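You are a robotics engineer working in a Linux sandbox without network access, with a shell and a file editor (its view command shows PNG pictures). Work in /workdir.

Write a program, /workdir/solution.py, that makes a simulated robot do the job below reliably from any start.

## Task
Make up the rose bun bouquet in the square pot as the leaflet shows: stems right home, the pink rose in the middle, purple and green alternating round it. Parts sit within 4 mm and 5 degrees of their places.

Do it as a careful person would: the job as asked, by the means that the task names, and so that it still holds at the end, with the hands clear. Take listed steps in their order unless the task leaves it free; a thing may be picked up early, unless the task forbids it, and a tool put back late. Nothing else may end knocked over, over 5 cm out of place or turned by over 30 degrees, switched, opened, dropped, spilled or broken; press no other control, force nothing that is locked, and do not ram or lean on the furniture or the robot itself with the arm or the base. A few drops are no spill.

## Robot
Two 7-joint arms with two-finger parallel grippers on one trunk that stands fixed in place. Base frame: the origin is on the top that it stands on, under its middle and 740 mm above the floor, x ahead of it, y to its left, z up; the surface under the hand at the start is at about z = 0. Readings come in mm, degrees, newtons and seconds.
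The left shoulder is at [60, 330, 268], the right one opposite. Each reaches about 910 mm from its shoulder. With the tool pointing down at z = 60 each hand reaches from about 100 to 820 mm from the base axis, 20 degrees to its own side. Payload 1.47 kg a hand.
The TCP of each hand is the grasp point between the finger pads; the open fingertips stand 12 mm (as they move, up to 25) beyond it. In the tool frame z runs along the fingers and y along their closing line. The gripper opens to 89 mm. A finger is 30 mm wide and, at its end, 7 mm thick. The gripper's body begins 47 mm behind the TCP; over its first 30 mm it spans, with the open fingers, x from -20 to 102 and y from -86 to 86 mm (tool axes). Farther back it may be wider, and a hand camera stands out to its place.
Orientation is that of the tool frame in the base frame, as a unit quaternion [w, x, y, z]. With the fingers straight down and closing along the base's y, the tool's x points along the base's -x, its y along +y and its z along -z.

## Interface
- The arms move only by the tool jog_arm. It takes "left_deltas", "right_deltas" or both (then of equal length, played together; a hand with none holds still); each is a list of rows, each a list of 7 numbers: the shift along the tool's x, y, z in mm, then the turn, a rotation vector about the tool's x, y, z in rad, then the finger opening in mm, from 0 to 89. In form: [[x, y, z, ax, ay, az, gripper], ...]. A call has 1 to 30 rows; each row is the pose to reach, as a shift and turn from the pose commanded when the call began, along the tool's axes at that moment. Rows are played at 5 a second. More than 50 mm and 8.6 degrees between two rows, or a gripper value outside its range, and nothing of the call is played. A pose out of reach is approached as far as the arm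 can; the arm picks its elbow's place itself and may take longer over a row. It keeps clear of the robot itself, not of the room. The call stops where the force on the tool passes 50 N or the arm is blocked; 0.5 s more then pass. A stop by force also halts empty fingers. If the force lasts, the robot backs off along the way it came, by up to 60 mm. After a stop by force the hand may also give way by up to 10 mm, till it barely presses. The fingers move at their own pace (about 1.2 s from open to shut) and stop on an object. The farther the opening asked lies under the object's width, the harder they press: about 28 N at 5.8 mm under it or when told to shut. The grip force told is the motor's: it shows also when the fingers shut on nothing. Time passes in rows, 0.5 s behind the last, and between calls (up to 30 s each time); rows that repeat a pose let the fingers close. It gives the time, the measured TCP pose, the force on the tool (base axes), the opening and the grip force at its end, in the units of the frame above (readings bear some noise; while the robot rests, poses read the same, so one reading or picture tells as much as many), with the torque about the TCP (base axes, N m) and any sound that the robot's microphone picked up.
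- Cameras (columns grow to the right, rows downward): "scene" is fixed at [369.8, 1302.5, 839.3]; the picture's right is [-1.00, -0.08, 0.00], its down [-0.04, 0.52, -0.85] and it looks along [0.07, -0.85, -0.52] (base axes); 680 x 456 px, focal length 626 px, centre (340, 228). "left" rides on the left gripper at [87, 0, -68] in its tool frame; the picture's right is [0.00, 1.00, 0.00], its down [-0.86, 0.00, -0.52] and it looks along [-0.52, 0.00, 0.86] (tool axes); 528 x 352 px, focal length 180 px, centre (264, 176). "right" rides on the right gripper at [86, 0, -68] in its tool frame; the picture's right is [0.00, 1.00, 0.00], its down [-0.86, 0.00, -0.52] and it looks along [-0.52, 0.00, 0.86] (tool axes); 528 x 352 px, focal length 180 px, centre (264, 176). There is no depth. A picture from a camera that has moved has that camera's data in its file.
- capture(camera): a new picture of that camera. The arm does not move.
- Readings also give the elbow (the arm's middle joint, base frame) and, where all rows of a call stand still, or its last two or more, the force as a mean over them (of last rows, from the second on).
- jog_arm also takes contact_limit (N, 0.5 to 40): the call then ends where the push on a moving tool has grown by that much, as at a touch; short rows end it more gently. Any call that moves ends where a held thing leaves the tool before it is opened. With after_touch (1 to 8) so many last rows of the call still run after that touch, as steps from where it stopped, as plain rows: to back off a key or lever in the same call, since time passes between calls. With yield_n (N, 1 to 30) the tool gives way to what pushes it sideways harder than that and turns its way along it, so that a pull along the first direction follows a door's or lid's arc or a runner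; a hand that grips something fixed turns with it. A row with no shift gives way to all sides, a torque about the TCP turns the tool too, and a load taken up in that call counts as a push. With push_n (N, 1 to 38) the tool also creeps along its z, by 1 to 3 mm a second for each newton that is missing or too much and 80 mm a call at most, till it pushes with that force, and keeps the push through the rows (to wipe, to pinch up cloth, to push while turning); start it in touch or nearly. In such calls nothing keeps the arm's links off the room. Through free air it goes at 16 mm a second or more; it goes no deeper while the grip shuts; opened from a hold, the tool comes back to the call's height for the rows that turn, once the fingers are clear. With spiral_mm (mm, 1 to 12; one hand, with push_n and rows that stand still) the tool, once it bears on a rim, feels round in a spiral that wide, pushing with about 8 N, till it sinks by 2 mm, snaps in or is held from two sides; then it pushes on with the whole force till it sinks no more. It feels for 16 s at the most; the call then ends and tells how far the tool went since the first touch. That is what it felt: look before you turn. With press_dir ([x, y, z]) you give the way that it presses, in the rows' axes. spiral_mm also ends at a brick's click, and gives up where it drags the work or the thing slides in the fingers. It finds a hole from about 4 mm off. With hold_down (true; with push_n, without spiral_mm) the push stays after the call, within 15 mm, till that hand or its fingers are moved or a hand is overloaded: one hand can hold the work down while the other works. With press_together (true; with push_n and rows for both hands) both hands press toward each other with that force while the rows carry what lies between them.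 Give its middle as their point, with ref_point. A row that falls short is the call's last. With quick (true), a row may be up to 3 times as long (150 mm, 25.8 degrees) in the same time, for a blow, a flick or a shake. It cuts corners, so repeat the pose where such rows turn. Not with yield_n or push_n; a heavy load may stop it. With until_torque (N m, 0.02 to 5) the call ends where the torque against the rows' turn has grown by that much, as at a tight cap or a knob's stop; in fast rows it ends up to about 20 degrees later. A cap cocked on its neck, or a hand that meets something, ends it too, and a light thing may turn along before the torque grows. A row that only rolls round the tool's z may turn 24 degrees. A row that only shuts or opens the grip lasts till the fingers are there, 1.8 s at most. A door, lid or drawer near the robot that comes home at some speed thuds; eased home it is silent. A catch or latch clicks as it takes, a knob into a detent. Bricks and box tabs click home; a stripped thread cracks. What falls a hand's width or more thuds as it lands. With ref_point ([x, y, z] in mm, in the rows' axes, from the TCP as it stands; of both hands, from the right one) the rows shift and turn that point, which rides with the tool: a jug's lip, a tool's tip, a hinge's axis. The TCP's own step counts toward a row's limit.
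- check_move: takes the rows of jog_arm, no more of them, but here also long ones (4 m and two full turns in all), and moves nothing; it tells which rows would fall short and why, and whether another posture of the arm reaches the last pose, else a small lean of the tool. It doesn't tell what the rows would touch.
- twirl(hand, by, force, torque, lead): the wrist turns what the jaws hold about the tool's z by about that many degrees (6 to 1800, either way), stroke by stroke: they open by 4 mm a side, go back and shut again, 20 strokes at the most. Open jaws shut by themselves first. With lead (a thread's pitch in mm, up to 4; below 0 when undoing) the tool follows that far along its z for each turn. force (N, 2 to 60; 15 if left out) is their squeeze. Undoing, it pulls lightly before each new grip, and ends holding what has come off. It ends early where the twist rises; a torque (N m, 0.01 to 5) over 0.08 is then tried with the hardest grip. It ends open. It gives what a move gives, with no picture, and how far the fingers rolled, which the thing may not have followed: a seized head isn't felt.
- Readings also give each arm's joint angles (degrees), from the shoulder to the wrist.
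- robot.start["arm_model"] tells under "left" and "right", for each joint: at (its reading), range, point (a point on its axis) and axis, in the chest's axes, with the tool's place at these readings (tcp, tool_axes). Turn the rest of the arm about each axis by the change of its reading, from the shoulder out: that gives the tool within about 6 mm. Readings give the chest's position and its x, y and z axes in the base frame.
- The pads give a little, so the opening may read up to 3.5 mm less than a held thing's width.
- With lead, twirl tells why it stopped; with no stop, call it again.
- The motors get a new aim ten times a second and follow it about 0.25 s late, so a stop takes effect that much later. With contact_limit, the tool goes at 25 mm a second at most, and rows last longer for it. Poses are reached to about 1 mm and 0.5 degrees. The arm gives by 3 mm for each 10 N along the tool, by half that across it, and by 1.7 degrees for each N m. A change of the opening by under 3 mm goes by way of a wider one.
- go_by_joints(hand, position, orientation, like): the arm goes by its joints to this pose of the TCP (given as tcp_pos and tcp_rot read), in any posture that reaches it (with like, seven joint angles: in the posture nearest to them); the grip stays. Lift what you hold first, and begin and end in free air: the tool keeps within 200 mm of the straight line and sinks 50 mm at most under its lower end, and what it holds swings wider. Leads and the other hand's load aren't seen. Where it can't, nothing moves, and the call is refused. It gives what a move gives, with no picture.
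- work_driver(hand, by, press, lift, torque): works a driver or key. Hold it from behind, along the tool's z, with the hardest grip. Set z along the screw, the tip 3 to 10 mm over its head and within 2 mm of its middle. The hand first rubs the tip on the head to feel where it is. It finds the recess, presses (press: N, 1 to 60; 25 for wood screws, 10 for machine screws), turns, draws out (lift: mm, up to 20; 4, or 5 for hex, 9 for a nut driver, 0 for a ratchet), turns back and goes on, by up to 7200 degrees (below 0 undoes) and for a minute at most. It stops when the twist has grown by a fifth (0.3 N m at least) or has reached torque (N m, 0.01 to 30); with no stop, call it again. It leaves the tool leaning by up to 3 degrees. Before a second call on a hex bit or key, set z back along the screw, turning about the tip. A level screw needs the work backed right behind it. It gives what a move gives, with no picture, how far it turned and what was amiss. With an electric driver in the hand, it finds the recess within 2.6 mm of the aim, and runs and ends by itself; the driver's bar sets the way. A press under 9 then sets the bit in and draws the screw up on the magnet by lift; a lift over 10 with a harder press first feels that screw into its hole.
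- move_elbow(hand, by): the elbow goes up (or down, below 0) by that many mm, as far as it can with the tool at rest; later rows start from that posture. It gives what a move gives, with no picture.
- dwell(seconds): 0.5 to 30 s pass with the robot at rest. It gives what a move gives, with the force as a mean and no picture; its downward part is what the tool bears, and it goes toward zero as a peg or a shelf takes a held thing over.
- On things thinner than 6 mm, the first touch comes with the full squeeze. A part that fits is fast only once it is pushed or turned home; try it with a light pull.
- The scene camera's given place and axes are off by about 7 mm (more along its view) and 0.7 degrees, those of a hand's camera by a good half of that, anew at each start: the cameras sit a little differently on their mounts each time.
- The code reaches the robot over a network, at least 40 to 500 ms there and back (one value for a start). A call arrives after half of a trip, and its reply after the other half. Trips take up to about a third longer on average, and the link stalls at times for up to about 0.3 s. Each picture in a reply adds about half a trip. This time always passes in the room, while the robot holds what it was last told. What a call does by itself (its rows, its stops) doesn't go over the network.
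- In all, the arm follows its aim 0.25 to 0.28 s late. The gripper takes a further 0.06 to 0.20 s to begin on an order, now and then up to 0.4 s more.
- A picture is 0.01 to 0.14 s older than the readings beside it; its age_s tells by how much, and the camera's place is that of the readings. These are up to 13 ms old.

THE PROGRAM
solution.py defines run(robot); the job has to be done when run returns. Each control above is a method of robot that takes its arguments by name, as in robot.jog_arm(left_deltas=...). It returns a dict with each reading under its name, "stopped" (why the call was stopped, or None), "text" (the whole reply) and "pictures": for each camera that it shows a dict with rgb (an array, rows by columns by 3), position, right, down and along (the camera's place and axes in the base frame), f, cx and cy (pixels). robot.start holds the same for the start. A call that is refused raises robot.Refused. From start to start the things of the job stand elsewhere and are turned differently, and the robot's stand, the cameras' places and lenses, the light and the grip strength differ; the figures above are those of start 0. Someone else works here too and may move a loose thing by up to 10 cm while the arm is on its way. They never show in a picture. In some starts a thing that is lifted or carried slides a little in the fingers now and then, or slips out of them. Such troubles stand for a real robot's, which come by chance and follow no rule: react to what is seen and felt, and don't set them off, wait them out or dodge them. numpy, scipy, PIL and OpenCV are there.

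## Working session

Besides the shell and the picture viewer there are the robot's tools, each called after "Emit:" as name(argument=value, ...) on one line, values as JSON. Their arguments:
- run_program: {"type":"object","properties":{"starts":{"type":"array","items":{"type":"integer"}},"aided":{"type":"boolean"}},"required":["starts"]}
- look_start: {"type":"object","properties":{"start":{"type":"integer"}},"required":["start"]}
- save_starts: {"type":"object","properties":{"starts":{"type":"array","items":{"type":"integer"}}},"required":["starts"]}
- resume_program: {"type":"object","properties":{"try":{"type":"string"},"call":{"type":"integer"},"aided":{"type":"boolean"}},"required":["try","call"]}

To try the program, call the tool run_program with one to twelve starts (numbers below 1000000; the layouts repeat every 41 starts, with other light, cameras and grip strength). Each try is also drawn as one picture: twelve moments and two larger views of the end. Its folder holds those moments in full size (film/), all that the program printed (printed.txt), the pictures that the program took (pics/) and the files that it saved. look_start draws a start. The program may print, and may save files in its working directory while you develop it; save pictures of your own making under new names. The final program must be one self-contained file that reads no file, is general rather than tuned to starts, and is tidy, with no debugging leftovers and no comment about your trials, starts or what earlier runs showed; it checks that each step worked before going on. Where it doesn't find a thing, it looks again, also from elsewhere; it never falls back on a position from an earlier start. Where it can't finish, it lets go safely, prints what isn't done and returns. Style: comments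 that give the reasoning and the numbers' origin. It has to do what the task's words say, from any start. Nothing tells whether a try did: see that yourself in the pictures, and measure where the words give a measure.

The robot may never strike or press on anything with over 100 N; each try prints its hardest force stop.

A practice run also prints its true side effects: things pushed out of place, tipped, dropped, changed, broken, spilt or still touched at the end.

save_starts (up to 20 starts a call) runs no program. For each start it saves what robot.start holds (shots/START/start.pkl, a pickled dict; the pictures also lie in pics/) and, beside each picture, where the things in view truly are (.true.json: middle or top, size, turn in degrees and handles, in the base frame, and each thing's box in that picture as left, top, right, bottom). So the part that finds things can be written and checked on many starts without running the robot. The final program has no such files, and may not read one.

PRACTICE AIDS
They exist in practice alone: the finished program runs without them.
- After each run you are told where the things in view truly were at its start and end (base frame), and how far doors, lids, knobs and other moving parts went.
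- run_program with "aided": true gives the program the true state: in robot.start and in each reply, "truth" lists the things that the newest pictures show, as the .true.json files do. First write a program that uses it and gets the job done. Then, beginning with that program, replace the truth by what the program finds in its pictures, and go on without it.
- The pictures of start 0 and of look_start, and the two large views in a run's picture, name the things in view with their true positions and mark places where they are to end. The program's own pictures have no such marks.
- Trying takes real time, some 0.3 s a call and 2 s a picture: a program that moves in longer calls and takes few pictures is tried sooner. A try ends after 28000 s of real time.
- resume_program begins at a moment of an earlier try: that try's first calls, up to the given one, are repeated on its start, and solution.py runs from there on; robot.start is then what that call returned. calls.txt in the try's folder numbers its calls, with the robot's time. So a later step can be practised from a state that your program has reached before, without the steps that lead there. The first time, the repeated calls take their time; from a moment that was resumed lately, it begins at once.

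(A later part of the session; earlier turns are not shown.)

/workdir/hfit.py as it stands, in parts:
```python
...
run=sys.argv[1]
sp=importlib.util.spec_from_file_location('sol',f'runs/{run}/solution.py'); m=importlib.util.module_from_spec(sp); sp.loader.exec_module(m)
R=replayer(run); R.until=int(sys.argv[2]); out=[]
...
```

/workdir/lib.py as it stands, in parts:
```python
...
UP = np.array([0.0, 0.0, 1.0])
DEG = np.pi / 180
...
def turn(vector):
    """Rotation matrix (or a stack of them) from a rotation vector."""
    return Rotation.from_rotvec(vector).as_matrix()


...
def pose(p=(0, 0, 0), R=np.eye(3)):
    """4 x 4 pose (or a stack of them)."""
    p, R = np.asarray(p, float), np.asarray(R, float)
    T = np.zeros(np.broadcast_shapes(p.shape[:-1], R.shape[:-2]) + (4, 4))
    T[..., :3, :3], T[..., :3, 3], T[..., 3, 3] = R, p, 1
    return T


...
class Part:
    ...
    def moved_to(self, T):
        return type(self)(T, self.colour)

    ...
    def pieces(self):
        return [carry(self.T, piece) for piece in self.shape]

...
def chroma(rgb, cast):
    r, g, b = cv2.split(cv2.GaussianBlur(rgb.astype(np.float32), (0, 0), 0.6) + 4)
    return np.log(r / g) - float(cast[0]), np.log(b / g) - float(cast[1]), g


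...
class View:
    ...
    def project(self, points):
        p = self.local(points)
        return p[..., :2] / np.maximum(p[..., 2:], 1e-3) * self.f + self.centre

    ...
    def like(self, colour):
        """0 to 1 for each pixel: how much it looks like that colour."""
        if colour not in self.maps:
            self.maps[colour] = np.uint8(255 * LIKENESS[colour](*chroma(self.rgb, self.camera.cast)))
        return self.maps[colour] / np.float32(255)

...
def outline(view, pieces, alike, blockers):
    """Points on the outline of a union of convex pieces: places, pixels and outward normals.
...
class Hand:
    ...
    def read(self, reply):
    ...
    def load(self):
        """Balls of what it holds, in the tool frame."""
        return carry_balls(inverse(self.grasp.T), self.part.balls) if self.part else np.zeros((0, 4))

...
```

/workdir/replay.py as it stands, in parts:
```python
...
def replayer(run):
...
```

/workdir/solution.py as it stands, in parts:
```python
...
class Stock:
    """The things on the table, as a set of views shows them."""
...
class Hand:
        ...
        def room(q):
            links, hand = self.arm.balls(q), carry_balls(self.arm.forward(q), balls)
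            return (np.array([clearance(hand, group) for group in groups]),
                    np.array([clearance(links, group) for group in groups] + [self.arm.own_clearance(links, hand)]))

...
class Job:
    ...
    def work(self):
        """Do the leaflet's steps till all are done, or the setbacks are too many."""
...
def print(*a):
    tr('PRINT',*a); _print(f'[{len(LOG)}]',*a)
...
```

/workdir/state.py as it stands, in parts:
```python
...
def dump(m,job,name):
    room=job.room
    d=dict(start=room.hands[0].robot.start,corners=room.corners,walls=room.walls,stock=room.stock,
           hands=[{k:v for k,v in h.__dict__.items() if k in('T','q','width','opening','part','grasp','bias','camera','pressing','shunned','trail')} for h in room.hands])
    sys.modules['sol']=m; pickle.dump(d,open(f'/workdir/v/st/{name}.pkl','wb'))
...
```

```bash
cd /workdir; for s in 17 18; do echo == $s; grep -v '  pic' runs/018_start$s/trace.txt | cut -c1-180 | grep -v '^ \|^Trace' | head -75; done
```

```text
== 17
[0] start 17
[45] survey -> 18 views, walls 2, missing [] hol[210. 585.  95.] pot[231. 332.  50.] ste[512. 484.  25.] ste[362. 332.  24.] ste[423. 768.  24.] ste[516. 589.  25.] gre[155.  34.  
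[45] inspect 
[45] plan_transfer -> holder [209.6 585.1  95.1] cost 7.3 left 20/53 open 71 direct 1.2s
[51]     fit pot 2 S 0.56/554 moved [ 0.5 -1.3 -0.4] 0.3 err [-0.4 -0.6 -0.6] tilt 0.1/0
[56]     fit holder 2 S 0.94/593 moved [-0.1 -0.7  0.1] 0.2 err [ 0.6  0.4 -0.1] tilt 0.1/0
[56] plan_transfer -> holder [209.6 584.4  95. ] cost 9.2 left 20/53 open 71 direct 1.1s
[56] pick 
[59]     fit holder 1 S 0.95/301 moved [-0.2  0.1 -0.2] 0.1 err [ 0.4  0.5 -0.5] tilt 0.1/0
[60]    jog_arm left [206.0, 586.2, 166.2] F [-0.2, -0.6, 0.7] w 70.8 0.1 
[61]     fit holder 1 S 0.96/519 moved [-0.1 -0.3 -0.2] 0.1 err [ 0.4  0.1 -0.5] tilt 0.1/0
[64]     fit holder 1 H 0.95/475 moved [-0.2 -0.1 -0. ] 0.1 err [ 0.1 -0.3  0.4] tilt 0.1/0
[66]    jog_arm left [206.0, 586.2, 276.3] F [0.6, -0.6, 0.1] w 88.9 0.1 ['heard: thud']
[66] PRINT Setback: dropped for the test.
[67] PRINT Setback: the left hand has lost its load.
[102]     fit holder 4 A 0.27/111 moved [ 4.1 -0.7  4.9] 4.3 err [511.2 218.1 -25.6] tilt 60.8/68
[102]     fit holder 4 A 0.24/100 moved [-1.1  3.6 -0. ] 9.8 err [517.3 208.6 -19.1] tilt 62.5/68
[102]     fit holder 4 A 0.17/150 moved [3.  2.1 4.6] 7.8 err [551.5 263.8 -40.2] tilt 78.8/68
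[102]     fit holder 4 A 0.23/111 moved [1.  0.6 2.3] 5.1 err [551.2 260.5 -36.1] tilt 68.1/68
[102]     fit holder 4 A 0.14/146 moved [-0.4  2.9  0.4] 6.1 err [549.  248.3 -36.4] tilt 71.3/68
[102] survey -> 14 views, walls 2, missing [] hol[160. 744.  74.] pot[231. 331.  50.] ste[423. 767.  24.] ste[516. 588.  24.] ste[362. 332.  24.] ste[512. 501.  27.] gre[155.  33. 
[102] inspect 
[102] plan_transfer -> holder [160.  744.1  74. ] cost 8.3 left 20/53 open 71 direct 1.1s
[107]     fit pot 2 S 0.58/436 moved [ 0.1 -0.9  0.1] 0.2 err [-0.7 -0.4 -0.2] tilt 0.1/0
[112]     fit holder 2 A 0.57/910 moved [-0.  -0.3 -0.6] 0.3 err [-0.2  0.6 -0.6] tilt 67.8/68
[112] plan_transfer -> holder [160.  743.8  73.4] cost 10.2 left 20/53 open 71 direct 1.1s
[112] pick 
[115]     fit holder 1 S 0.94/292 moved [ 1.  -0.5  0.1] 0.1 err [ 0.8  0.1 -0.6] tilt 67.7/68
[116]    jog_arm left [119.8, 797.0, 100.2] F [-0.2, -0.4, -0.8] w 70.9 0.0 
[117]     fit holder 1 S 0.90/471 moved [ 0.3 -0.3  0.3] 0.1 err [ 0.   0.3 -0.4] tilt 67.8/68
[120]     fit holder 1 H 0.89/484 moved [ 0.  -0.1  0.1] 0.1 err [ 0.2 -0.7 -0.5] tilt 67.9/68
[120] fit 
[123]     fit holder 1 H 0.91/572 moved [12.9  5.2  1.4] 11.9 err [-0.6 -0.3 -0.3] tilt 11.7/12
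[123]     fit pot 1 S 0.29/84 moved [-6.4 -2.   0. ] 0.4 err [-7.1 -2.4 -0.5] tilt 0.0/0
[128]     fit pot 2 S 0.56/320 moved [0.6 0.2 0. ] 0.3 err [-0.1 -0.2 -0.5] tilt 0.0/0
[128] insert 
[131]    jog_arm left [235.9, 332.1, 264.0] F [0.2, 0.1, -1.2] w 54.5 27.6 
[132]     fit holder 1 H 0.17/549 moved [-3.3 -1.6  1.1] 3.3 err [19.2  7.5 -2.9] tilt 3.2/18
[133] PRINT Setback: the holder has slipped.
[134] lay_down 
[136]     fit holder 1 H 0.87/455 moved [-17.7  -7.    2.2] 16.1 err [-0.3  0.4 -0.6] tilt 16.0/16
[137]    jog_arm left [166.3, 551.4, 167.0] F [-0.4, 0.4, -0.3] w 54.5 27.6 ['stopped in row 25 (left hand): touch']
[175] survey -> 14 views, walls 2, missing [] hol[163. 551.  95.] pot[232. 331.  50.] ste[362. 332.  24.] ste[512. 484.  24.] ste[516. 589.  24.] ste[423. 768.  24.] gre[155.  33. 
[175] inspect 
[175] plan_transfer -> holder [163.3 551.3  95.1] cost 7.3 left 20/53 open 71 direct 0.9s
[183]     fit pot 2 S 0.36/511 moved [ 0.3 -0.6  0.3] 1.1 err [ 0.1 -0.2  0. ] tilt 0.0/0
[183] PRINT Setback: the pot is not where it was.
[222]     fit stem 4 A 0.83/167 moved [1.7 1.6 0.8] 2.5 err [-60.3 191.6  -1.7] tilt 77.6/79
[222]     fit stem 4 A 0.84/165 moved [ 1.7  1.5 -3.8] 2.9 err [-60.3 191.7  -1.5] tilt 77.3/79
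[222]     fit stem 4 A 0.83/166 moved [ 2.1 -2.8  0.1] 7.0 err [-60.3 191.6  -1.5] tilt 77.8/79
[222] survey -> 14 views, walls 2, missing [] hol[163. 551.  95.] pot[231. 332.  50.] ste[512. 484.  24.] ste[516. 589.  25.] ste[423. 768.  24.] ste[362. 332.  24.] gre[155.  34. 
[222] inspect 
[222] plan_transfer -> holder [163.4 551.1  95.1] cost 9.1 left 20/53 open 71 direct 0.8s
[227]     fit pot 2 S 0.41/454 moved [ 0.5 -1.7 -0. ] 0.1 err [-0.3 -0.4 -0.3] tilt 0.1/0
[227] PRINT Setback: the pot is not where it was.
[260] survey -> 14 views, walls 2, missing [] hol[164. 551.  95.] pot[231. 331.  50.] ste[513. 484.  24.] ste[362. 332.  24.] ste[423. 767.  25.] ste[516. 588.  25.] gre[155.  34. 
[260] inspect 
[260] plan_transfer -> holder [163.5 550.9  95.2] cost 11.2 left 20/53 open 71 direct 1.0s
[267]     fit pot 2 S 0.51/497 moved [ 0.3 -0.8 -0.1] 0.2 err [-0.2 -0.4 -0.4] tilt 0.2/0
[271]     fit holder 2 S 0.89/624 moved [ 0.  -0.5 -0.3] 0.2 err [ 0.5  0.4 -0.4] tilt 0.1/0
[271] plan_transfer -> holder [163.6 550.4  95. ] cost 13.0 left 20/53 open 71 direct 1.7s
[271] pick 
[275]     fit holder 1 S 0.85/306 moved [-0.2 -0.  -0.1] 0.0 err [ 0.4  0.4 -0.4] tilt 0.0/0
[276]    jog_arm left [167.1, 549.8, 166.9] F [-0.3, 0.3, 0.3] w 70.9 0.0 
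[277]     fit holder 1 S 0.83/513 moved [0.2 0.1 0. ] 0.0 err [ 0.8  0.5 -0.3] tilt 0.0/0
[280]     fit holder 1 H 0.87/518 moved [-0.3  0.3 -0.5] 0.1 err [-0.1 -0.3 -0.2] tilt 0.2/0
[280] fit 
[282]     fit holder 1 H 0.90/523 moved [ 0.7 -0.2  0. ] 0.5 err [0.2 0.3 0.4] tilt 0.3/0
[282]     fit pot 1 S 0.70/100 moved [-3.4  0.3 -0. ] 0.3 err [-3.6 -0.1 -0.5] tilt 0.0/0
[282] insert 
[284]    jog_arm left [236.0, 329.6, 266.1] F [0.6, -0.4, -1.6] w 54.0 27.5 
[285]     fit holder 1 H 0.90/524 moved [-0.4  0.1 -0.1] 0.3 err [-0.2  0.1 -0.5] tilt 0.4/0
[285]     fit pot 1 S 0.78/91 moved [-9.4 -4.1  0. ] 0.2 err [-9.7 -4.5 -0.5] tilt 0.0/0
[292]     fit pot 2 S 0.72/281 moved [-0.5  0.6 -0.1] 0.3 err [-0.7  0.2 -0.6] tilt 0.0/0
[292] insert 
== 18
[0] start 18
[40] survey -> 18 views, walls 2, missing [] hol[195.   8.  95.] pot[373. 229.  50.] ste[177. 473.  24.] ste[219. 281. 107.] ste[102. 158. 106.] ste[-27. 194.  23.] gre[516. 576.  
[40] inspect 
[40] plan_transfer -> holder [195.5   8.1  94.7] cost 4.6 right -0/53 open 71 direct 1.5s
[45]     fit pot 2 S 0.77/542 moved [-0.3  0.1 -0.1] 0.1 err [-0.5 -0.1 -0.1] tilt 0.0/0
[50]     fit holder 2 S 0.97/687 moved [0.1 0.1 0.1] 0.1 err [-0.3  0.1 -0.5] tilt 0.1/0
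[50] plan_transfer -> holder [195.6   8.2  95. ] cost 6.7 right -0/53 open 71 direct 1.2s
[50] pick 
[53]     fit holder 1 S 0.95/224 moved [-0.   0.  -0.1] 0.1 err [-0.4  0.2 -0.4] tilt 0.1/0
[54]    jog_arm right [194.5, 7.7, 166.5] F [1.1, -0.2, -0.1] w 71.2 0.1 
[55]     fit holder 1 S 0.91/348 moved [-0.1 -0.2  0.2] 0.1 err [-0.5  0.  -0.1] tilt 0.1/0
[58]     fit holder 1 H 0.90/356 moved [-0.   0.   0.3] 0.1 err [ 0.1 -0.4  0.7] tilt 0.1/0
[60]    jog_arm right [195.1, 8.3, 276.4] F [-0.2, 0.3, 1.0] w 88.9 0.1 ['heard: thud']
[60] PRINT Setback: dropped for the test.
[61] PRINT Setback: the right hand has lost its load.
[100] survey -> 14 views, walls 2, missing [] hol[320. -43.  73.] pot[373. 229.  50.] ste[219. 281. 107.] ste[177. 473.  24.] ste[102. 158. 106.] ste[-26. 194.  24.] gre[516. 576. 
[100] inspect 
[100] plan_transfer -> holder [319.6 -42.7  73.5] cost 4.6 right -0/53 open 71 direct 1.3s
[106]     fit pot 2 S 0.88/516 moved [-0.5  0.3 -0. ] 0.1 err [-0.6 -0.  -0.2] tilt 0.2/0
[110]     fit holder 2 A 0.81/848 moved [ 0.1 -0.2  0.3] 0.3 err [ 0.5  0.2 -0.2] tilt 67.8/68
[110] plan_transfer -> holder [319.7 -42.9  73.8] cost 6.6 right -0/53 open 71 direct 1.0s
[110] pick 
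[114]     fit holder 1 S 0.86/216 moved [-0.8  1.  -0.1] 0.2 err [-0.4  1.2 -0.4] tilt 67.8/68
[115]    jog_arm right [364.4, -91.6, 101.0] F [0.2, 0.4, 0.8] w 71.1 0.0 
[116]     fit holder 1 S 0.85/333 moved [ 0.3 -0.5  0.2] 0.1 err [ 0.8 -0.3 -0.1] tilt 67.8/68
[119]     fit holder 1 H 0.13/313 moved [-3.  -2.1  5.1] 9.7 err [-31.2   7.8  40.1] tilt 76.5/37
[119] PRINT Setback: the holder has slipped.
[120] lay_down 
[123]     fit holder 1 H 0.11/336 moved [-4.  -0.6  4.3] 8.7 err [-47.4   5.8  -6.4] tilt 8.6/32
[124]    jog_arm right [479.8, 17.6, 171.1] F [-0.2, -0.4, 0.0] w 52.4 27.7 ['stopped in row 25 (right hand): touch']
[158] survey -> 14 views, walls 2, missing [] hol[558.  27.  95.] pot[373. 229.  50.] ste[219. 281. 108.] ste[177. 473.  24.] ste[102. 158. 107.] ste[-26. 194.  24.] gre[516. 576. 
[158] inspect 
[158] plan_transfer -> holder [557.9  27.   95. ] cost 4.7 right -0/53 open 71 direct 1.4s
[164]     fit pot 2 S 0.70/473 moved [-0.1  0.3 -0.1] 0.1 err [-0.3 -0.2 -0.3] tilt 0.0/0
[168]     fit holder 2 S 0.94/590 moved [-0.3  0.4 -0. ] 0.1 err [-0.4  0.4 -0.3] tilt 0.1/0
[168] plan_transfer -> holder [557.6  27.3  95. ] cost 6.6 right -0/53 open 71 direct 1.0s
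[168] pick 
[171]     fit holder 1 S 1.00/226 moved [-0.1 -0.1 -0.1] 0.0 err [-0.5  0.2 -0.4] tilt 0.0/0
[172]    jog_arm right [557.6, 27.2, 167.8] F [-0.2, -0.1, -0.1] w 70.7 0.0 
[173]     fit holder 1 S 0.95/388 moved [-0.2 -0.1  0.2] 0.1 err [-0.6  0.2 -0.1] tilt 0.1/0
[176]     fit holder 1 H 0.95/389 moved [-0.2  0.1  0.2] 0.1 err [0.1 0.1 0.6] tilt 0.1/0
[176] fit 
[178]     fit holder 1 H 0.93/378 moved [0.  0.1 0. ] 0.0 err [-0.3 -0.3  0.2] tilt 0.1/0
[178]     fit pot 1 S 0.68/40 moved [-2.5 -1.9  0. ] 1.2 err [-2.8 -2.  -0.5] tilt 0.0/0
[178] insert 
[180]    jog_arm right [372.9, 229.1, 266.0] F [0.4, -0.6, -1.0] w 51.6 27.9 
[181]     fit holder 1 H 0.95/356 moved [ 0.  -0.  -0.1] 0.1 err [-0.1  0.2  0.2] tilt 0.2/0
[181]     fit pot 1 S 0.55/93 moved [-3.2 -1.1  0. ] 0.5 err [-3.5 -1.2 -0.5] tilt 0.0/0
[183]    jog_arm right [373.3, 229.6, 213.4] F [-0.6, -0.8, 1.7] w 51.6 28.2 ['stopped in row 19 (right hand): touch']
[185] inspect 
[189]     fit holder 2 S 0.92/454 moved [ 0.5  0.8 -0.2] 0.2 err [ 0.2 -0.3 -0.5] tilt 0.1/0
[189]     fit holder 2 A 0.94/451 moved [ 0.   0.  -0.5] 0.3 err [ 0.3 -0.4 -0.8] tilt 0.3/0
[189] Traceback (most recent call last):
<run_path>.Done
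```

```bash
cd /workdir; cat pics.py; grep -v '  pic' runs/018_start17/trace.txt | cut -c1-180 | sed -n 75,135p; grep -B1 'fit pot\|1 H 0.[0-4]' runs/018_start17/trace.txt | cut -c1-100 | head -90
```

```text
import sys,glob,cv2,os,numpy as np
# pics.py run i,j,k cols scale
P=[f for f in sorted(glob.glob(f'runs/{sys.argv[1]}/pics/*.png'),key=lambda f:int(os.path.basename(f).split('_')[0])) if not os.path.basename(f).startswith('000')]
I=[j for a in sys.argv[2].split(',') for j in (range(int(a.split('-')[0]),int(a.split('-')[1])+1) if '-' in a else [int(a)])]
s=float(sys.argv[4]); c=int(sys.argv[3]); ims=[]
for i in I:
    im=cv2.resize(cv2.imread(P[i]),(int(528*s),int(352*s)),interpolation=cv2.INTER_CUBIC); cv2.putText(im,str(i),(3,20),0,.7,(0,255,255),2); ims.append(im)
while len(ims)%c: ims.append(ims[0]*0)
cv2.imwrite('v/a.png',np.vstack([np.hstack(ims[i:i+c]) for i in range(0,len(ims),c)]))
[292] insert 
[294]    jog_arm left [235.2, 331.0, 266.5] F [0.4, 0.1, -1.2] w 54.0 26.6 
[295]     fit holder 1 H 0.87/416 moved [-14.    3.3   0.8] 11.7 err [-0.1 -0.5 -0.7] tilt 11.8/12
[295]     fit pot 1 S 0.76/92 moved [-9.2 -4.6  0. ] 0.1 err [-9.9 -4.5 -0.5] tilt 0.0/0
[301]     fit pot 2 S 0.69/328 moved [ 0.4 -0.6 -0. ] 0.1 err [-0.3 -0.4 -0.5] tilt 0.1/0
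[301] insert 
[302] REFUSED go_by_joints it found no way there; nothing moved {'hand': 'left', 'position': [438.3, 117.7, 415.8], 'orientation': [0.5, 0.0, 0.8, -0.3], 'like': [-1.0, -35.8, 7.3,
[303] REFUSED go_by_joints it found no way there; nothing moved {'hand': 'left', 'position': [438.3, 117.7, 415.8], 'orientation': [0.5, 0.0, 0.8, -0.3], 'like': [-1.0, -35.8, 7.3,
[307]    jog_arm left [232.2, 333.8, 266.8] F [0.2, -0.3, -1.1] w 53.5 26.4 
[308]     fit holder 1 H 0.12/445 moved [1.2 6.2 0.1] 5.8 err [-18.2 -53.7 -28.2] tilt 6.0/52
[309] PRINT Setback: the holder has slipped.
[310] lay_down 
[311] REFUSED go_by_joints it found no way there; nothing moved {'hand': 'left', 'position': [444.0, 677.5, 454.3], 'orientation': [0.5, -0.2, 0.8, 0.3], 'like': [-54.3, -23.7, 1.2
[313] REFUSED go_by_joints it found no way there; nothing moved {'hand': 'left', 'position': [205.6, 831.6, 393.9], 'orientation': [-0.3, 0.7, -0.5, -0.3], 'like': [-64.0, -19.9, -
[317]     fit holder 1 H 0.13/441 moved [ 4.1 -1.3 -2.4] 8.0 err [-51.1  25.1 -28.7] tilt 7.9/49
[318]    jog_arm left [64.8, 724.5, 162.9] F [-0.2, -0.7, -0.9] w 53.2 26.6 
[358]     fit holder 4 S 0.08/173 moved [-0.1  2.4  0. ] 1.8 err [410.4 322.1  -0.3] tilt 0.0/0
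[358]     fit holder 4 S 0.12/179 moved [-0.7  5.2  0. ] 0.5 err [447.2 295.8  -0.3] tilt 0.0/0
[358] survey -> 14 views, walls 2, missing [] hol[123. 659.  95.] pot[232. 332.  50.] ste[516. 588.  25.] ste[512. 484.  25.] ste[362. 332.  24.] ste[423. 767.  25.] gre[155.  33. 
[358] inspect 
[358] plan_transfer -> holder [123.3 659.4  95.1] cost 7.1 left 20/53 open 71 direct 1.1s
[363]     fit pot 2 S 0.46/476 moved [-0.4 -1.3  0. ] 0.3 err [-0.5 -0.6 -0.2] tilt 0.0/0
[367]     fit holder 2 S 0.96/567 moved [ 0.1 -0.3 -0.2] 0.2 err [ 0.4  0.1 -0.4] tilt 0.1/0
[367] plan_transfer -> holder [123.4 659.1  95. ] cost 9.1 left 20/53 open 71 direct 1.1s
[367] pick 
[370]     fit holder 1 S 0.95/315 moved [ 0.2  0.1 -0.1] 0.2 err [ 0.6  0.2 -0.4] tilt 0.1/0
[371]    jog_arm left [120.0, 659.7, 166.6] F [-0.7, 0.9, -0.6] w 70.6 0.2 
[372]     fit holder 1 S 0.96/513 moved [ 0.1 -0.2 -0. ] 0.2 err [ 0.5 -0.1 -0.3] tilt 0.1/0
[375]     fit holder 1 H 0.95/500 moved [ 0.3 -0.1 -0.1] 0.2 err [-0.1  0.2 -0.1] tilt 0.2/0
[375] fit 
[377]     fit holder 1 H 0.90/522 moved [ 0.2 -0.  -0. ] 0.2 err [-0.1  0.1  0.1] tilt 0.2/0
[377]     fit pot 1 S 0.68/102 moved [-2.9  0.4 -0. ] 0.3 err [-3.4 -0.1 -0.5] tilt 0.0/0
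[377] insert 
[379]    jog_arm left [235.1, 329.6, 266.3] F [0.4, -0.1, -0.2] w 53.3 27.2 
[380]     fit holder 1 H 0.91/516 moved [-0.3  0.  -0.2] 0.2 err [-0.5  0.5 -0.3] tilt 0.1/0
[380]     fit pot 1 S 0.78/91 moved [-9.1 -3.8  0. ] 0.3 err [-9.6 -4.3 -0.5] tilt 0.0/0
[387]     fit pot 2 S 0.63/303 moved [ 0.4  0.5 -0. ] 0.5 err [-0.1 -0.1 -0.5] tilt 0.0/0
[387] insert 
[390]    jog_arm left [235.7, 330.1, 266.3] F [0.0, 0.3, -0.8] w 52.6 26.6 
[391]     fit holder 1 H 0.11/529 moved [-0.7  0.4  4.8] 2.2 err [24.2  2.6  1.1] tilt 0.8/18
[392] PRINT Setback: the holder has slipped.
[393] lay_down 
[395]     fit holder 1 H 0.31/411 moved [  0.9 -14.2   3.6] 15.2 err [-4.3  7.3  0.6] tilt 14.1/18
[396]    jog_arm left [12.3, 578.7, 174.3] F [0.6, -1.0, 0.6] w 52.6 26.7 ['stopped in row 25 (left hand): touch']
[437] survey -> 14 views, walls 2, missing [] hol[ 11. 529.  95.] pot[232. 331.  50.] ste[512. 484.  25.] ste[362. 332.  24.] ste[423. 767.  24.] ste[516. 588.  25.] gre[155.  33. 
[437] inspect 
[437] plan_transfer -> holder [ 10.6 528.9  94.9] cost 7.1 left 20/53 open 71 direct 1.1s
[443]     fit pot 2 S 0.38/461 moved [-0.4 -0.6  0.2] 0.2 err [-0.4 -0.3 -0.1] tilt 0.2/0
[443] PRINT Setback: the pot is not where it was.
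[478] survey -> 14 views, walls 2, missing [] hol[ 10. 529.  95.] pot[231. 332.  50.] ste[512. 484.  25.] ste[362. 332.  24.] ste[423. 767.  24.] ste[516. 588.  24.] gre[155.  34. 
[478] inspect 
[478] plan_transfer -> holder [ 10.2 529.2  94.9] cost 9.2 left 20/53 open 71 direct 1.1s
[485]     fit pot 2 S 0.31/529 moved [ 0.7 -1.   0.4] 1.0 err [-0.1 -0.4  0.1] tilt 0.2/0
[485] PRINT Setback: the pot is not where it was.
[523] survey -> 14 views, walls 2, missing [] hol[ 11. 529.  95.] pot[231. 331.  50.] ste[512. 484.  25.] ste[423. 767.  25.] ste[516. 589.  25.] ste[363. 332.  24.] gre[155.  33. 
[523] inspect 
[523] plan_transfer -> holder [ 10.5 528.9  95. ] cost 11.1 left 20/53 open 71 direct 1.1s
[529]     fit pot 2 S 0.51/490 moved [ 0.8 -1.   0.2] 0.3 err [-0.1 -0.6 -0.1] tilt 0.1/0
[533]     fit holder 2 S 0.92/821 moved [ 0.1 -0.4 -0.3] 0.3 err [ 0.7 -0.4 -0.6] tilt 0.1/0
[533] plan_transfer -> holder [ 10.7 528.6  95. ] cost 13.1 left 20/53 open 71 direct 2.6s
[533] pick 
[51]   pic 19 left
[51]     fit pot 2 S 0.56/554 moved [ 0.5 -1.3 -0.4] 0.3 err [-0.4 -0.6 -0.6] tilt 0.1/0
--
[107]   pic 40 left
[107]     fit pot 2 S 0.58/436 moved [ 0.1 -0.9  0.1] 0.2 err [-0.7 -0.4 -0.2] tilt 0.1/0
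--
[123]     fit holder 1 H 0.91/572 moved [12.9  5.2  1.4] 11.9 err [-0.6 -0.3 -0.3] tilt 11.7/12
[123]     fit pot 1 S 0.29/84 moved [-6.4 -2.   0. ] 0.4 err [-7.1 -2.4 -0.5] tilt 0.0/0
--
[128]   pic 48 left
[128]     fit pot 2 S 0.56/320 moved [0.6 0.2 0. ] 0.3 err [-0.1 -0.2 -0.5] tilt 0.0/0
--
[132]   pic 49 left
[132]     fit holder 1 H 0.17/549 moved [-3.3 -1.6  1.1] 3.3 err [19.2  7.5 -2.9] tilt 3.2/18
--
[183]   pic 66 left
[183]     fit pot 2 S 0.36/511 moved [ 0.3 -0.6  0.3] 1.1 err [ 0.1 -0.2  0. ] tilt 0.0/0
--
[227]   pic 82 left
[227]     fit pot 2 S 0.41/454 moved [ 0.5 -1.7 -0. ] 0.1 err [-0.3 -0.4 -0.3] tilt 0.1/0
--
[267]   pic 98 left
[267]     fit pot 2 S 0.51/497 moved [ 0.3 -0.8 -0.1] 0.2 err [-0.2 -0.4 -0.4] tilt 0.2/0
--
[282]     fit holder 1 H 0.90/523 moved [ 0.7 -0.2  0. ] 0.5 err [0.2 0.3 0.4] tilt 0.3/0
[282]     fit pot 1 S 0.70/100 moved [-3.4  0.3 -0. ] 0.3 err [-3.6 -0.1 -0.5] tilt 0.0/0
--
[285]     fit holder 1 H 0.90/524 moved [-0.4  0.1 -0.1] 0.3 err [-0.2  0.1 -0.5] tilt 0.4/0
[285]     fit pot 1 S 0.78/91 moved [-9.4 -4.1  0. ] 0.2 err [-9.7 -4.5 -0.5] tilt 0.0/0
--
[292]   pic 107 left
[292]     fit pot 2 S 0.72/281 moved [-0.5  0.6 -0.1] 0.3 err [-0.7  0.2 -0.6] tilt 0.0/0
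--
[295]     fit holder 1 H 0.87/416 moved [-14.    3.3   0.8] 11.7 err [-0.1 -0.5 -0.7] tilt 11.8/12
[295]     fit pot 1 S 0.76/92 moved [-9.2 -4.6  0. ] 0.1 err [-9.9 -4.5 -0.5] tilt 0.0/0
--
[301]   pic 110 left
[301]     fit pot 2 S 0.69/328 moved [ 0.4 -0.6 -0. ] 0.1 err [-0.3 -0.4 -0.5] tilt 0.1/0
--
[308]   pic 111 left
[308]     fit holder 1 H 0.12/445 moved [1.2 6.2 0.1] 5.8 err [-18.2 -53.7 -28.2] tilt 6.0/52
--
[317]   pic 112 left
[317]     fit holder 1 H 0.13/441 moved [ 4.1 -1.3 -2.4] 8.0 err [-51.1  25.1 -28.7] tilt 7.9/49
--
[363]   pic 128 left
[363]     fit pot 2 S 0.46/476 moved [-0.4 -1.3  0. ] 0.3 err [-0.5 -0.6 -0.2] tilt 0.0/0
--
[377]     fit holder 1 H 0.90/522 moved [ 0.2 -0.  -0. ] 0.2 err [-0.1  0.1  0.1] tilt 0.2/0
[377]     fit pot 1 S 0.68/102 moved [-2.9  0.4 -0. ] 0.3 err [-3.4 -0.1 -0.5] tilt 0.0/0
--
[380]     fit holder 1 H 0.91/516 moved [-0.3  0.  -0.2] 0.2 err [-0.5  0.5 -0.3] tilt 0.1/0
[380]     fit pot 1 S 0.78/91 moved [-9.1 -3.8  0. ] 0.3 err [-9.6 -4.3 -0.5] tilt 0.0/0
--
[387]   pic 137 left
[387]     fit pot 2 S 0.63/303 moved [ 0.4  0.5 -0. ] 0.5 err [-0.1 -0.1 -0.5] tilt 0.0/0
--
[391]   pic 138 left
[391]     fit holder 1 H 0.11/529 moved [-0.7  0.4  4.8] 2.2 err [24.2  2.6  1.1] tilt 0.8/18
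--
[395]   pic 139 left
[395]     fit holder 1 H 0.31/411 moved [  0.9 -14.2   3.6] 15.2 err [-4.3  7.3  0.6] tilt 14.1/18
--
[443]   pic 155 left
[443]     fit pot 2 S 0.38/461 moved [-0.4 -0.6  0.2] 0.2 err [-0.4 -0.3 -0.1] tilt 0.2/0
--
[485]   pic 171 left
[485]     fit pot 2 S 0.31/529 moved [ 0.7 -1.   0.4] 1.0 err [-0.1 -0.4  0.1] tilt 0.2/0
--
[529]   pic 187 left
[529]     fit pot 2 S 0.51/490 moved [ 0.8 -1.   0.2] 0.3 err [-0.1 -0.6 -0.1] tilt 0.1/0
--
[543]     fit holder 1 H 0.91/521 moved [ 0.7  0.1 -0. ] 0.7 err [-0.4  0.2 -0.2] tilt 0.4/0
[543]     fit pot 1 S 0.74/100 moved [-4.2  0.2 -0. ] 0.4 err [-4.3 -0.4 -0.5] tilt 0.0/0
--
[548]   pic 195 left
[548]     fit pot 2 S 0.54/245 moved [-0.5  0.2  0. ] 0.3 err [-0.5 -0.4 -0.5] tilt 0.0/0
--
[552]     fit holder 1 H 0.84/398 moved [-16.   -1.3   0.9] 13.7 err [-0.  -0.2 -0.6] tilt 13.5/13
[552]     fit pot 1 S 0.80/90 moved [-9.4 -4.4  0. ] 0.1 err [-9.9 -4.8 -0.5] tilt 0.0/0
--
[557]   pic 198 left
[557]     fit pot 2 S 0.61/317 moved [ 0.5  0.1 -0.1] 0.2 err [-0.  -0.3 -0.6] tilt 0.0/0
--
[563]   pic 199 left
[563]     fit holder 1 H 0.05/367 moved [ 0.3  0.8 -0.6] 2.8 err [-2.1 37.1 -8.9] tilt 2.5/26
--
[570]   pic 200 left
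[570]     fit holder 1 H 0.09/438 moved [-7.8  2.5  0.2] 4.5 err [25.2  0.4 -8. ] tilt 4.1/25
--
```

```bash
cd /workdir; python3 pics.py 018_start17 65,66,170,171,104,105 2 1.5
```

```text
(no output)
```

View /workdir/v/a.png

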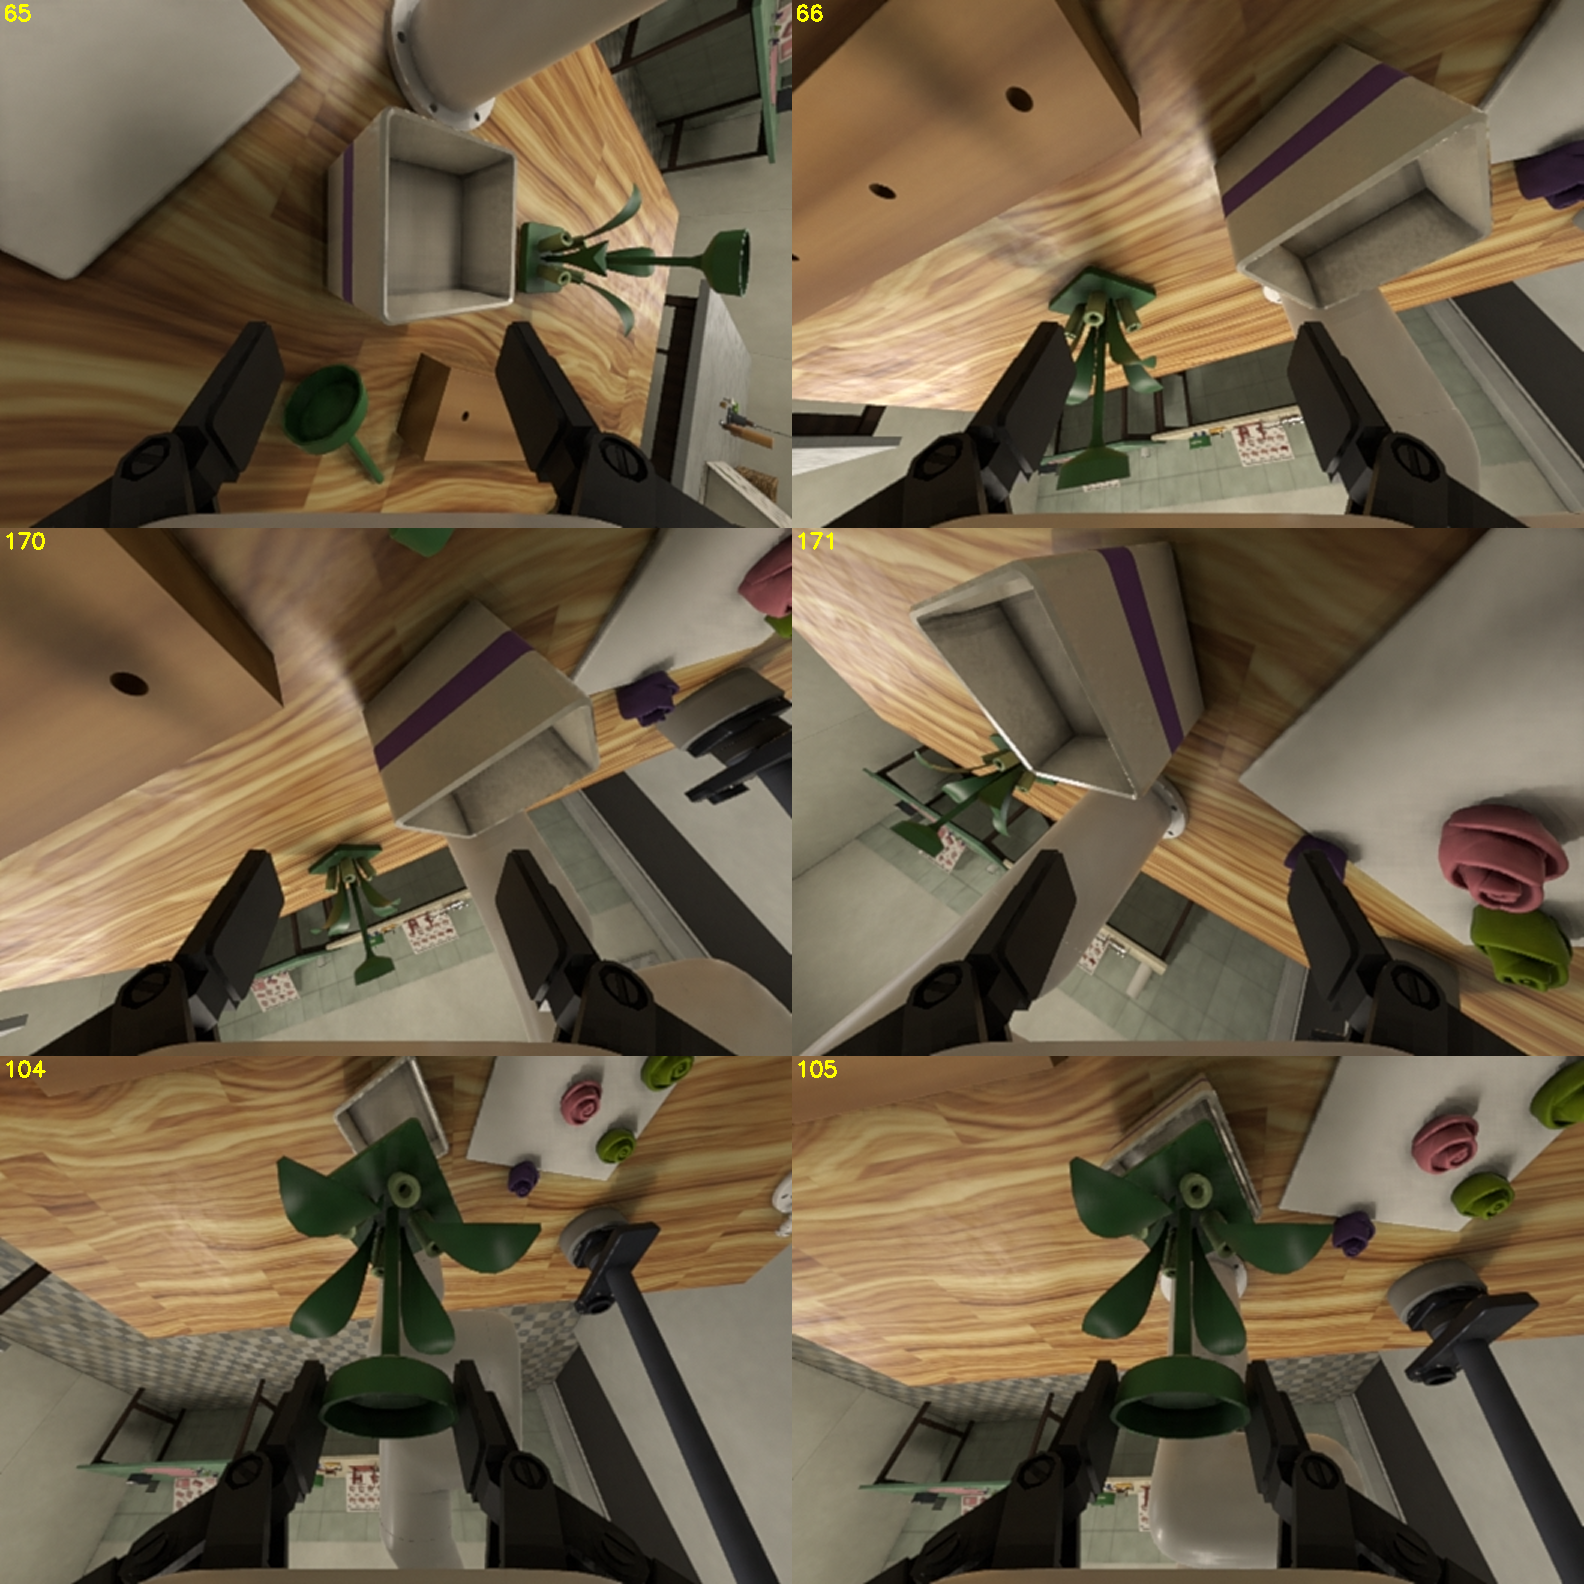

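```bash
cd /workdir; cat replay.py; cat > grab.py <<'E'
# grab.py run until : replays, and saves every Stock.fit call with <5 views as a test case
import sys,pickle,importlib.util,copy,os
from replay import replayer
run,until=sys.argv[1],int(sys.argv[2])
sp=importlib.util.spec_from_file_location('sol',f'runs/{run}/solution.py'); m=importlib.util.module_from_spec(sp); sys.modules['sol']=m; sp.loader.exec_module(m)
R=replayer(run); R.until=until; job=m.Job(R); C=[]
f=m.Stock.fit
def g(self,part,views,slack,*a,**k):
    r=f(self,part,views,slack,*a,**k)
    if len(views)<5 and job.room.stock is self or len(views)>4 and part.name=='pot':
        for v in views: v.maps={}
        if part.name=='pot' or k.get('held'):
            C.append(pickle.dumps(dict(stock=self,part=part,views=views,slack=slack,a=a,k=k,r=tuple(r),run=run,n=R.i if hasattr(R,'i') else 0)))
    return r
m.Stock.fit=g
try: job.work()
except R.Stop: pass
except Exception as e: print('EXC',repr(e))
os.makedirs('v/fc',exist_ok=True); pickle.dump(C,open(f'v/fc/{run}.pkl','wb')); print(run,len(C))
E
(for r in 018_start17:570 018_start18:185 018_start16:172 016_start1:70 016_start2:70 016_start3:70 016_start26:70 017_start4:70; do python3 grab.py ${r%:*} ${r#*:}; done) > /tmp/g1.txt 2>&1 &
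(for r in 017_start{5,6,7,8,10,12,13,14,15}; do python3 grab.py $r 70; done) > /tmp/g2.txt 2>&1; wait; cat /tmp/g1.txt /tmp/g2.txt; du -sh v/fc
```

```text
# replay.py run  -> runs the run's own solution.py (or, with 'new', the present one) against the logged replies
import sys,pickle,glob,cv2,os
def replayer(run):
    start,LOG=pickle.load(open(f'runs/{run}/log.pkl','rb'))
    pics=[f for f in sorted(glob.glob(f'runs/{run}/pics/*.png'),key=lambda f:int(os.path.basename(f).split('_')[0])) if not os.path.basename(f).startswith('000')]
    class Stop(BaseException): pass
    class R:
        class Refused(Exception): pass
        def __init__(s): s.start=start; s.i=0; s.p=0; s.until=1e9; s.Stop=Stop
        def __getattr__(s,k):
            def g(**kw):
                if s.i>=min(len(LOG),s.until): raise Stop()
                k0,r=LOG[s.i]; s.i+=1
                assert k0==k,(s.i,k0,k)
                if isinstance(r,str): raise s.Refused(r)
                if k=='capture':
                    r=dict(r); r['pictures']={c:dict(p,rgb=cv2.imread(pics[s.p])[...,::-1].copy()) for c,p in r['pictures'].items()}; s.p+=1
                return r
            return g
    return R()
[0] Setback: dropped for the test.
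[0] Setback: the left hand has lost its load.
[0] Setback: the holder has slipped.
[0] Setback: the pot is not where it was.
[0] Setback: the pot is not where it was.
[0] Setback: the holder has slipped.
[0] Setback: the holder has slipped.
[0] Setback: the pot is not where it was.
[0] Setback: the pot is not where it was.
[0] Setback: the holder has slipped.
018_start17 52
[0] Setback: dropped for the test.
[0] Setback: the right hand has lost its load.
[0] Setback: the holder has slipped.
018_start18 14
[0] Setback: dropped for the test.
[0] Setback: the left hand has lost its load.
018_start16 12
016_start1 7
016_start2 7
016_start3 7
016_start26 5
017_start4 7
017_start5 7
017_start6 5
017_start7 7
017_start8 5
017_start10 7
017_start12 7
017_start13 5
017_start14 2
017_start15 3
845M	v/fc
```

```bash
cd /workdir; cat > fc.py <<'E'
import pickle,sys,glob,io
exec(open('/workdir/lib.py').read())
np.set_printoptions(suppress=True,precision=1,linewidth=220)
G=globals()
class U(pickle.Unpickler):
    def find_class(s,mod,n): return G[n] if mod=='sol' else super().find_class(mod,n)
def cases(pat='*'):
    for f in sorted(glob.glob(f'/workdir/v/fc/{pat}.pkl')):
        for b in pickle.load(open(f,'rb')): yield U(io.BytesIO(b)).load()
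def true_pot(run):
    s,L=pickle.load(open(f'/workdir/runs/{run}/log.pkl','rb'))
    t=[t for r in [s]+[r for k,r in L[:60] if not isinstance(r,str)] for t in r.get('truth') or [] if 'gift' in t['name']][0]
    return pose([*t['centre'][:2],0],turn(UP*t['yaw']*DEG))
E
cat > /tmp/p1.py <<'E'
exec(open('/workdir/fc.py').read())
ims=[]
for c in cases('018_start17'):
    if c['part'].name=='pot' and c['n'] in (285,485,183,282):
        for v in c['views']:
            p=c['part'].moved_to(true_pot(c['run'])); uv=v.project(p.pieces()[0]); x0,y0=np.clip(uv.min(0)-25,0,600).astype(int); x0=min(x0,528-220); y0=min(y0,352-200)
            a,b,g=chroma(v.rgb,v.camera.cast)
            row=[v.rgb[...,::-1]]+[cv2.cvtColor(np.uint8(np.clip(m,0,1)*255),cv2.COLOR_GRAY2BGR) for m in (v.like('white'),1-(a-b)/1.3)]
            row=[cv2.resize(i[y0:y0+200,x0:x0+220],None,fx=2,fy=2,interpolation=cv2.INTER_CUBIC) for i in row]
            for u in outline(v,p.pieces(),[],[])[1][::3]: cv2.circle(row[1],tuple(((u-[x0,y0])*2+.5).astype(int).tolist()),1,(0,0,255),-1)
            ims.append(np.hstack(row))
cv2.imwrite('/workdir/v/a.png',np.vstack([ims[i] for i in (1,3,4,5)]))
E
python3 /tmp/p1.py
```

```text
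Traceback (most recent call last):
  File "/tmp/p1.py", line 12, in <module>
    cv2.imwrite('/workdir/v/a.png',np.vstack([ims[i] for i in (1,3,4,5)]))
                                              ~~~^^^
IndexError: list index out of range
```

View /workdir/v/a.png

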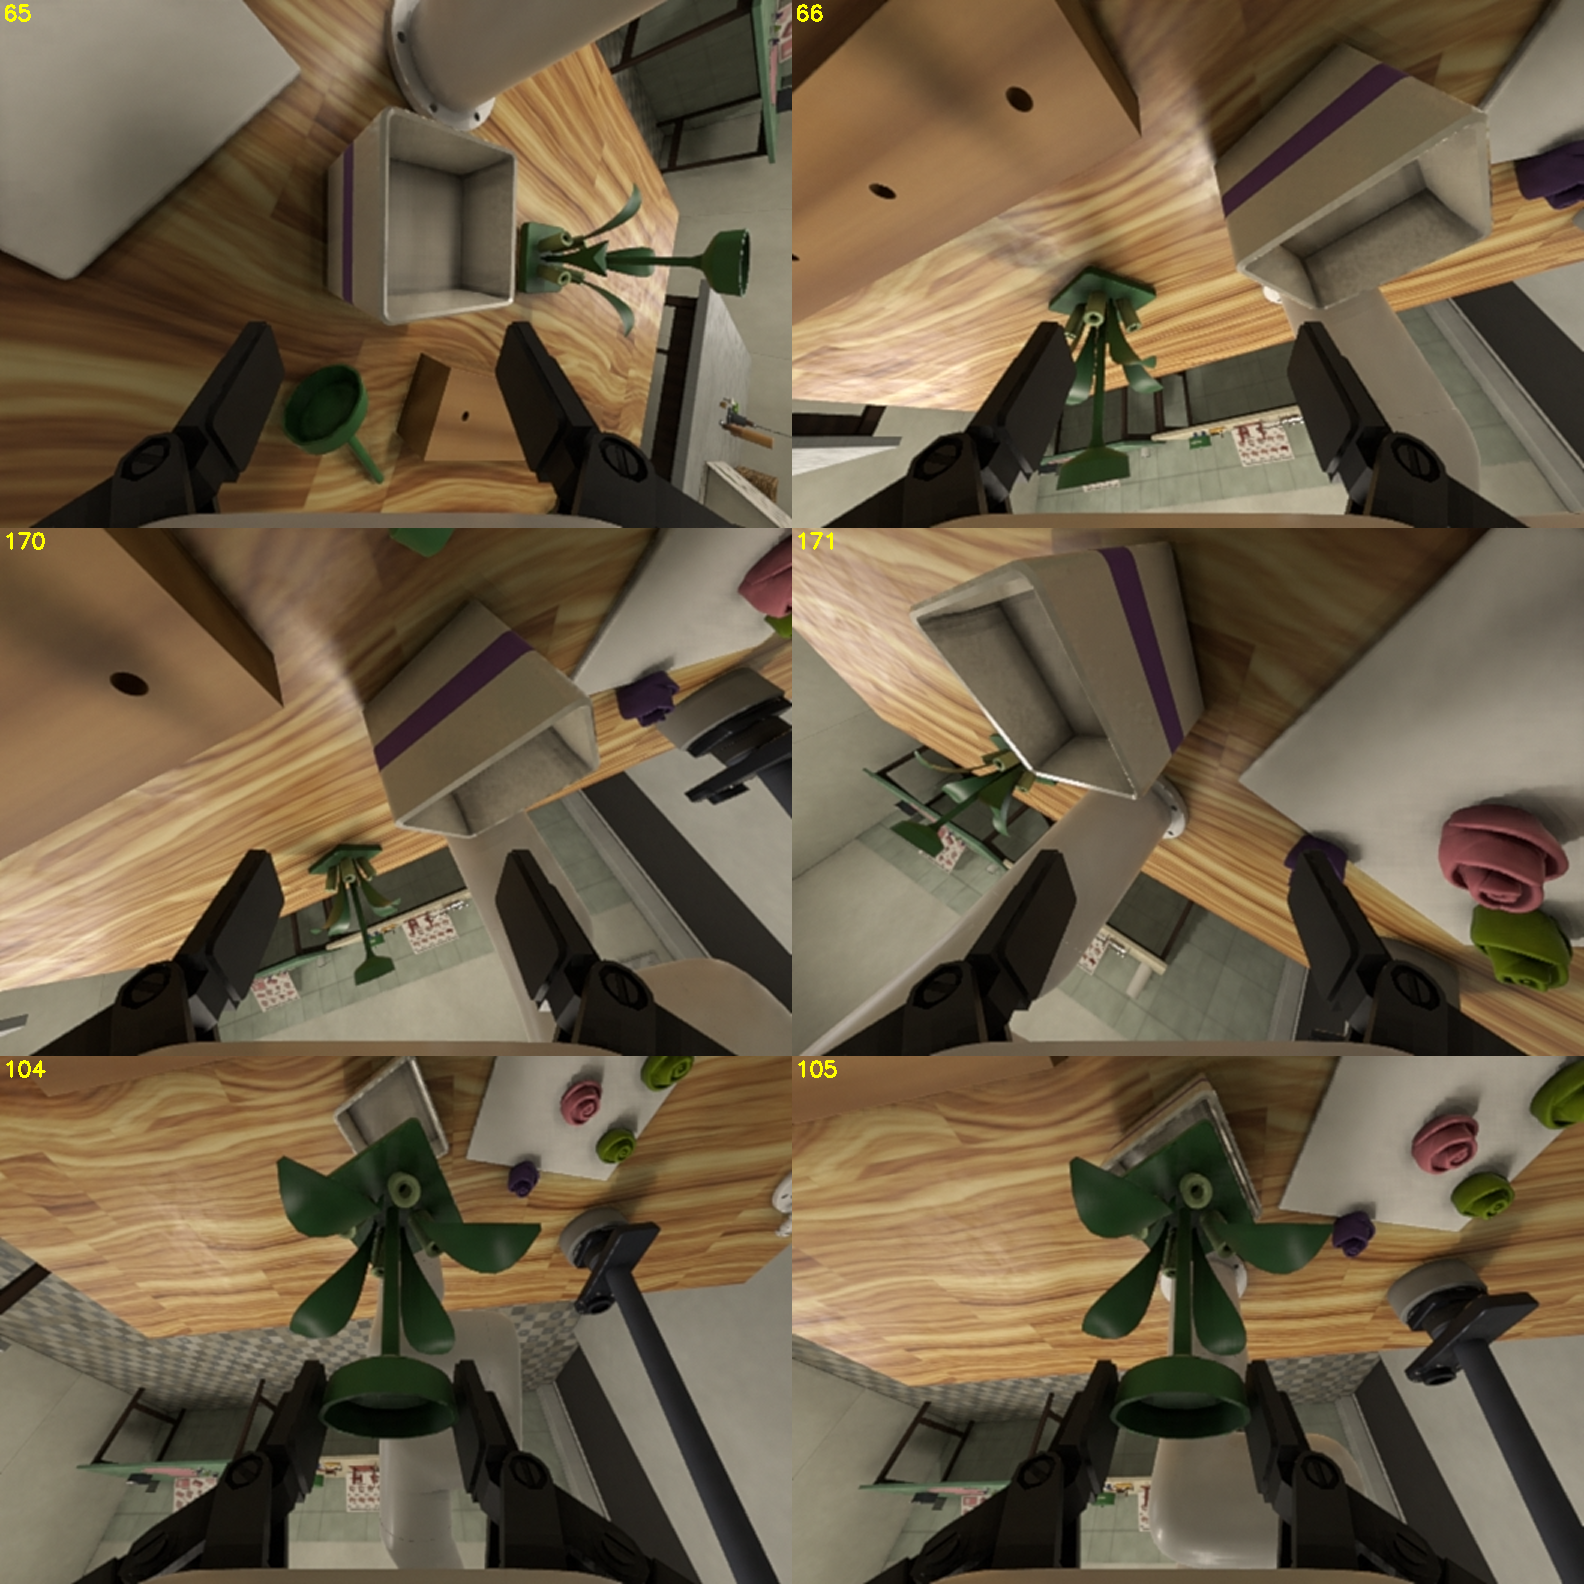

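```bash
cd /workdir; sed -i "s/in (285,485,183,282)/in (285,183,282) or c['part'].name=='pot' and 487<=c['n']<=492 and len(c['views'])==2/; s/for i in (1,3,4,5)/for i in (1,2,3,-1)/" /tmp/p1.py; python3 /tmp/p1.py && echo ok
```

```text
ok
```

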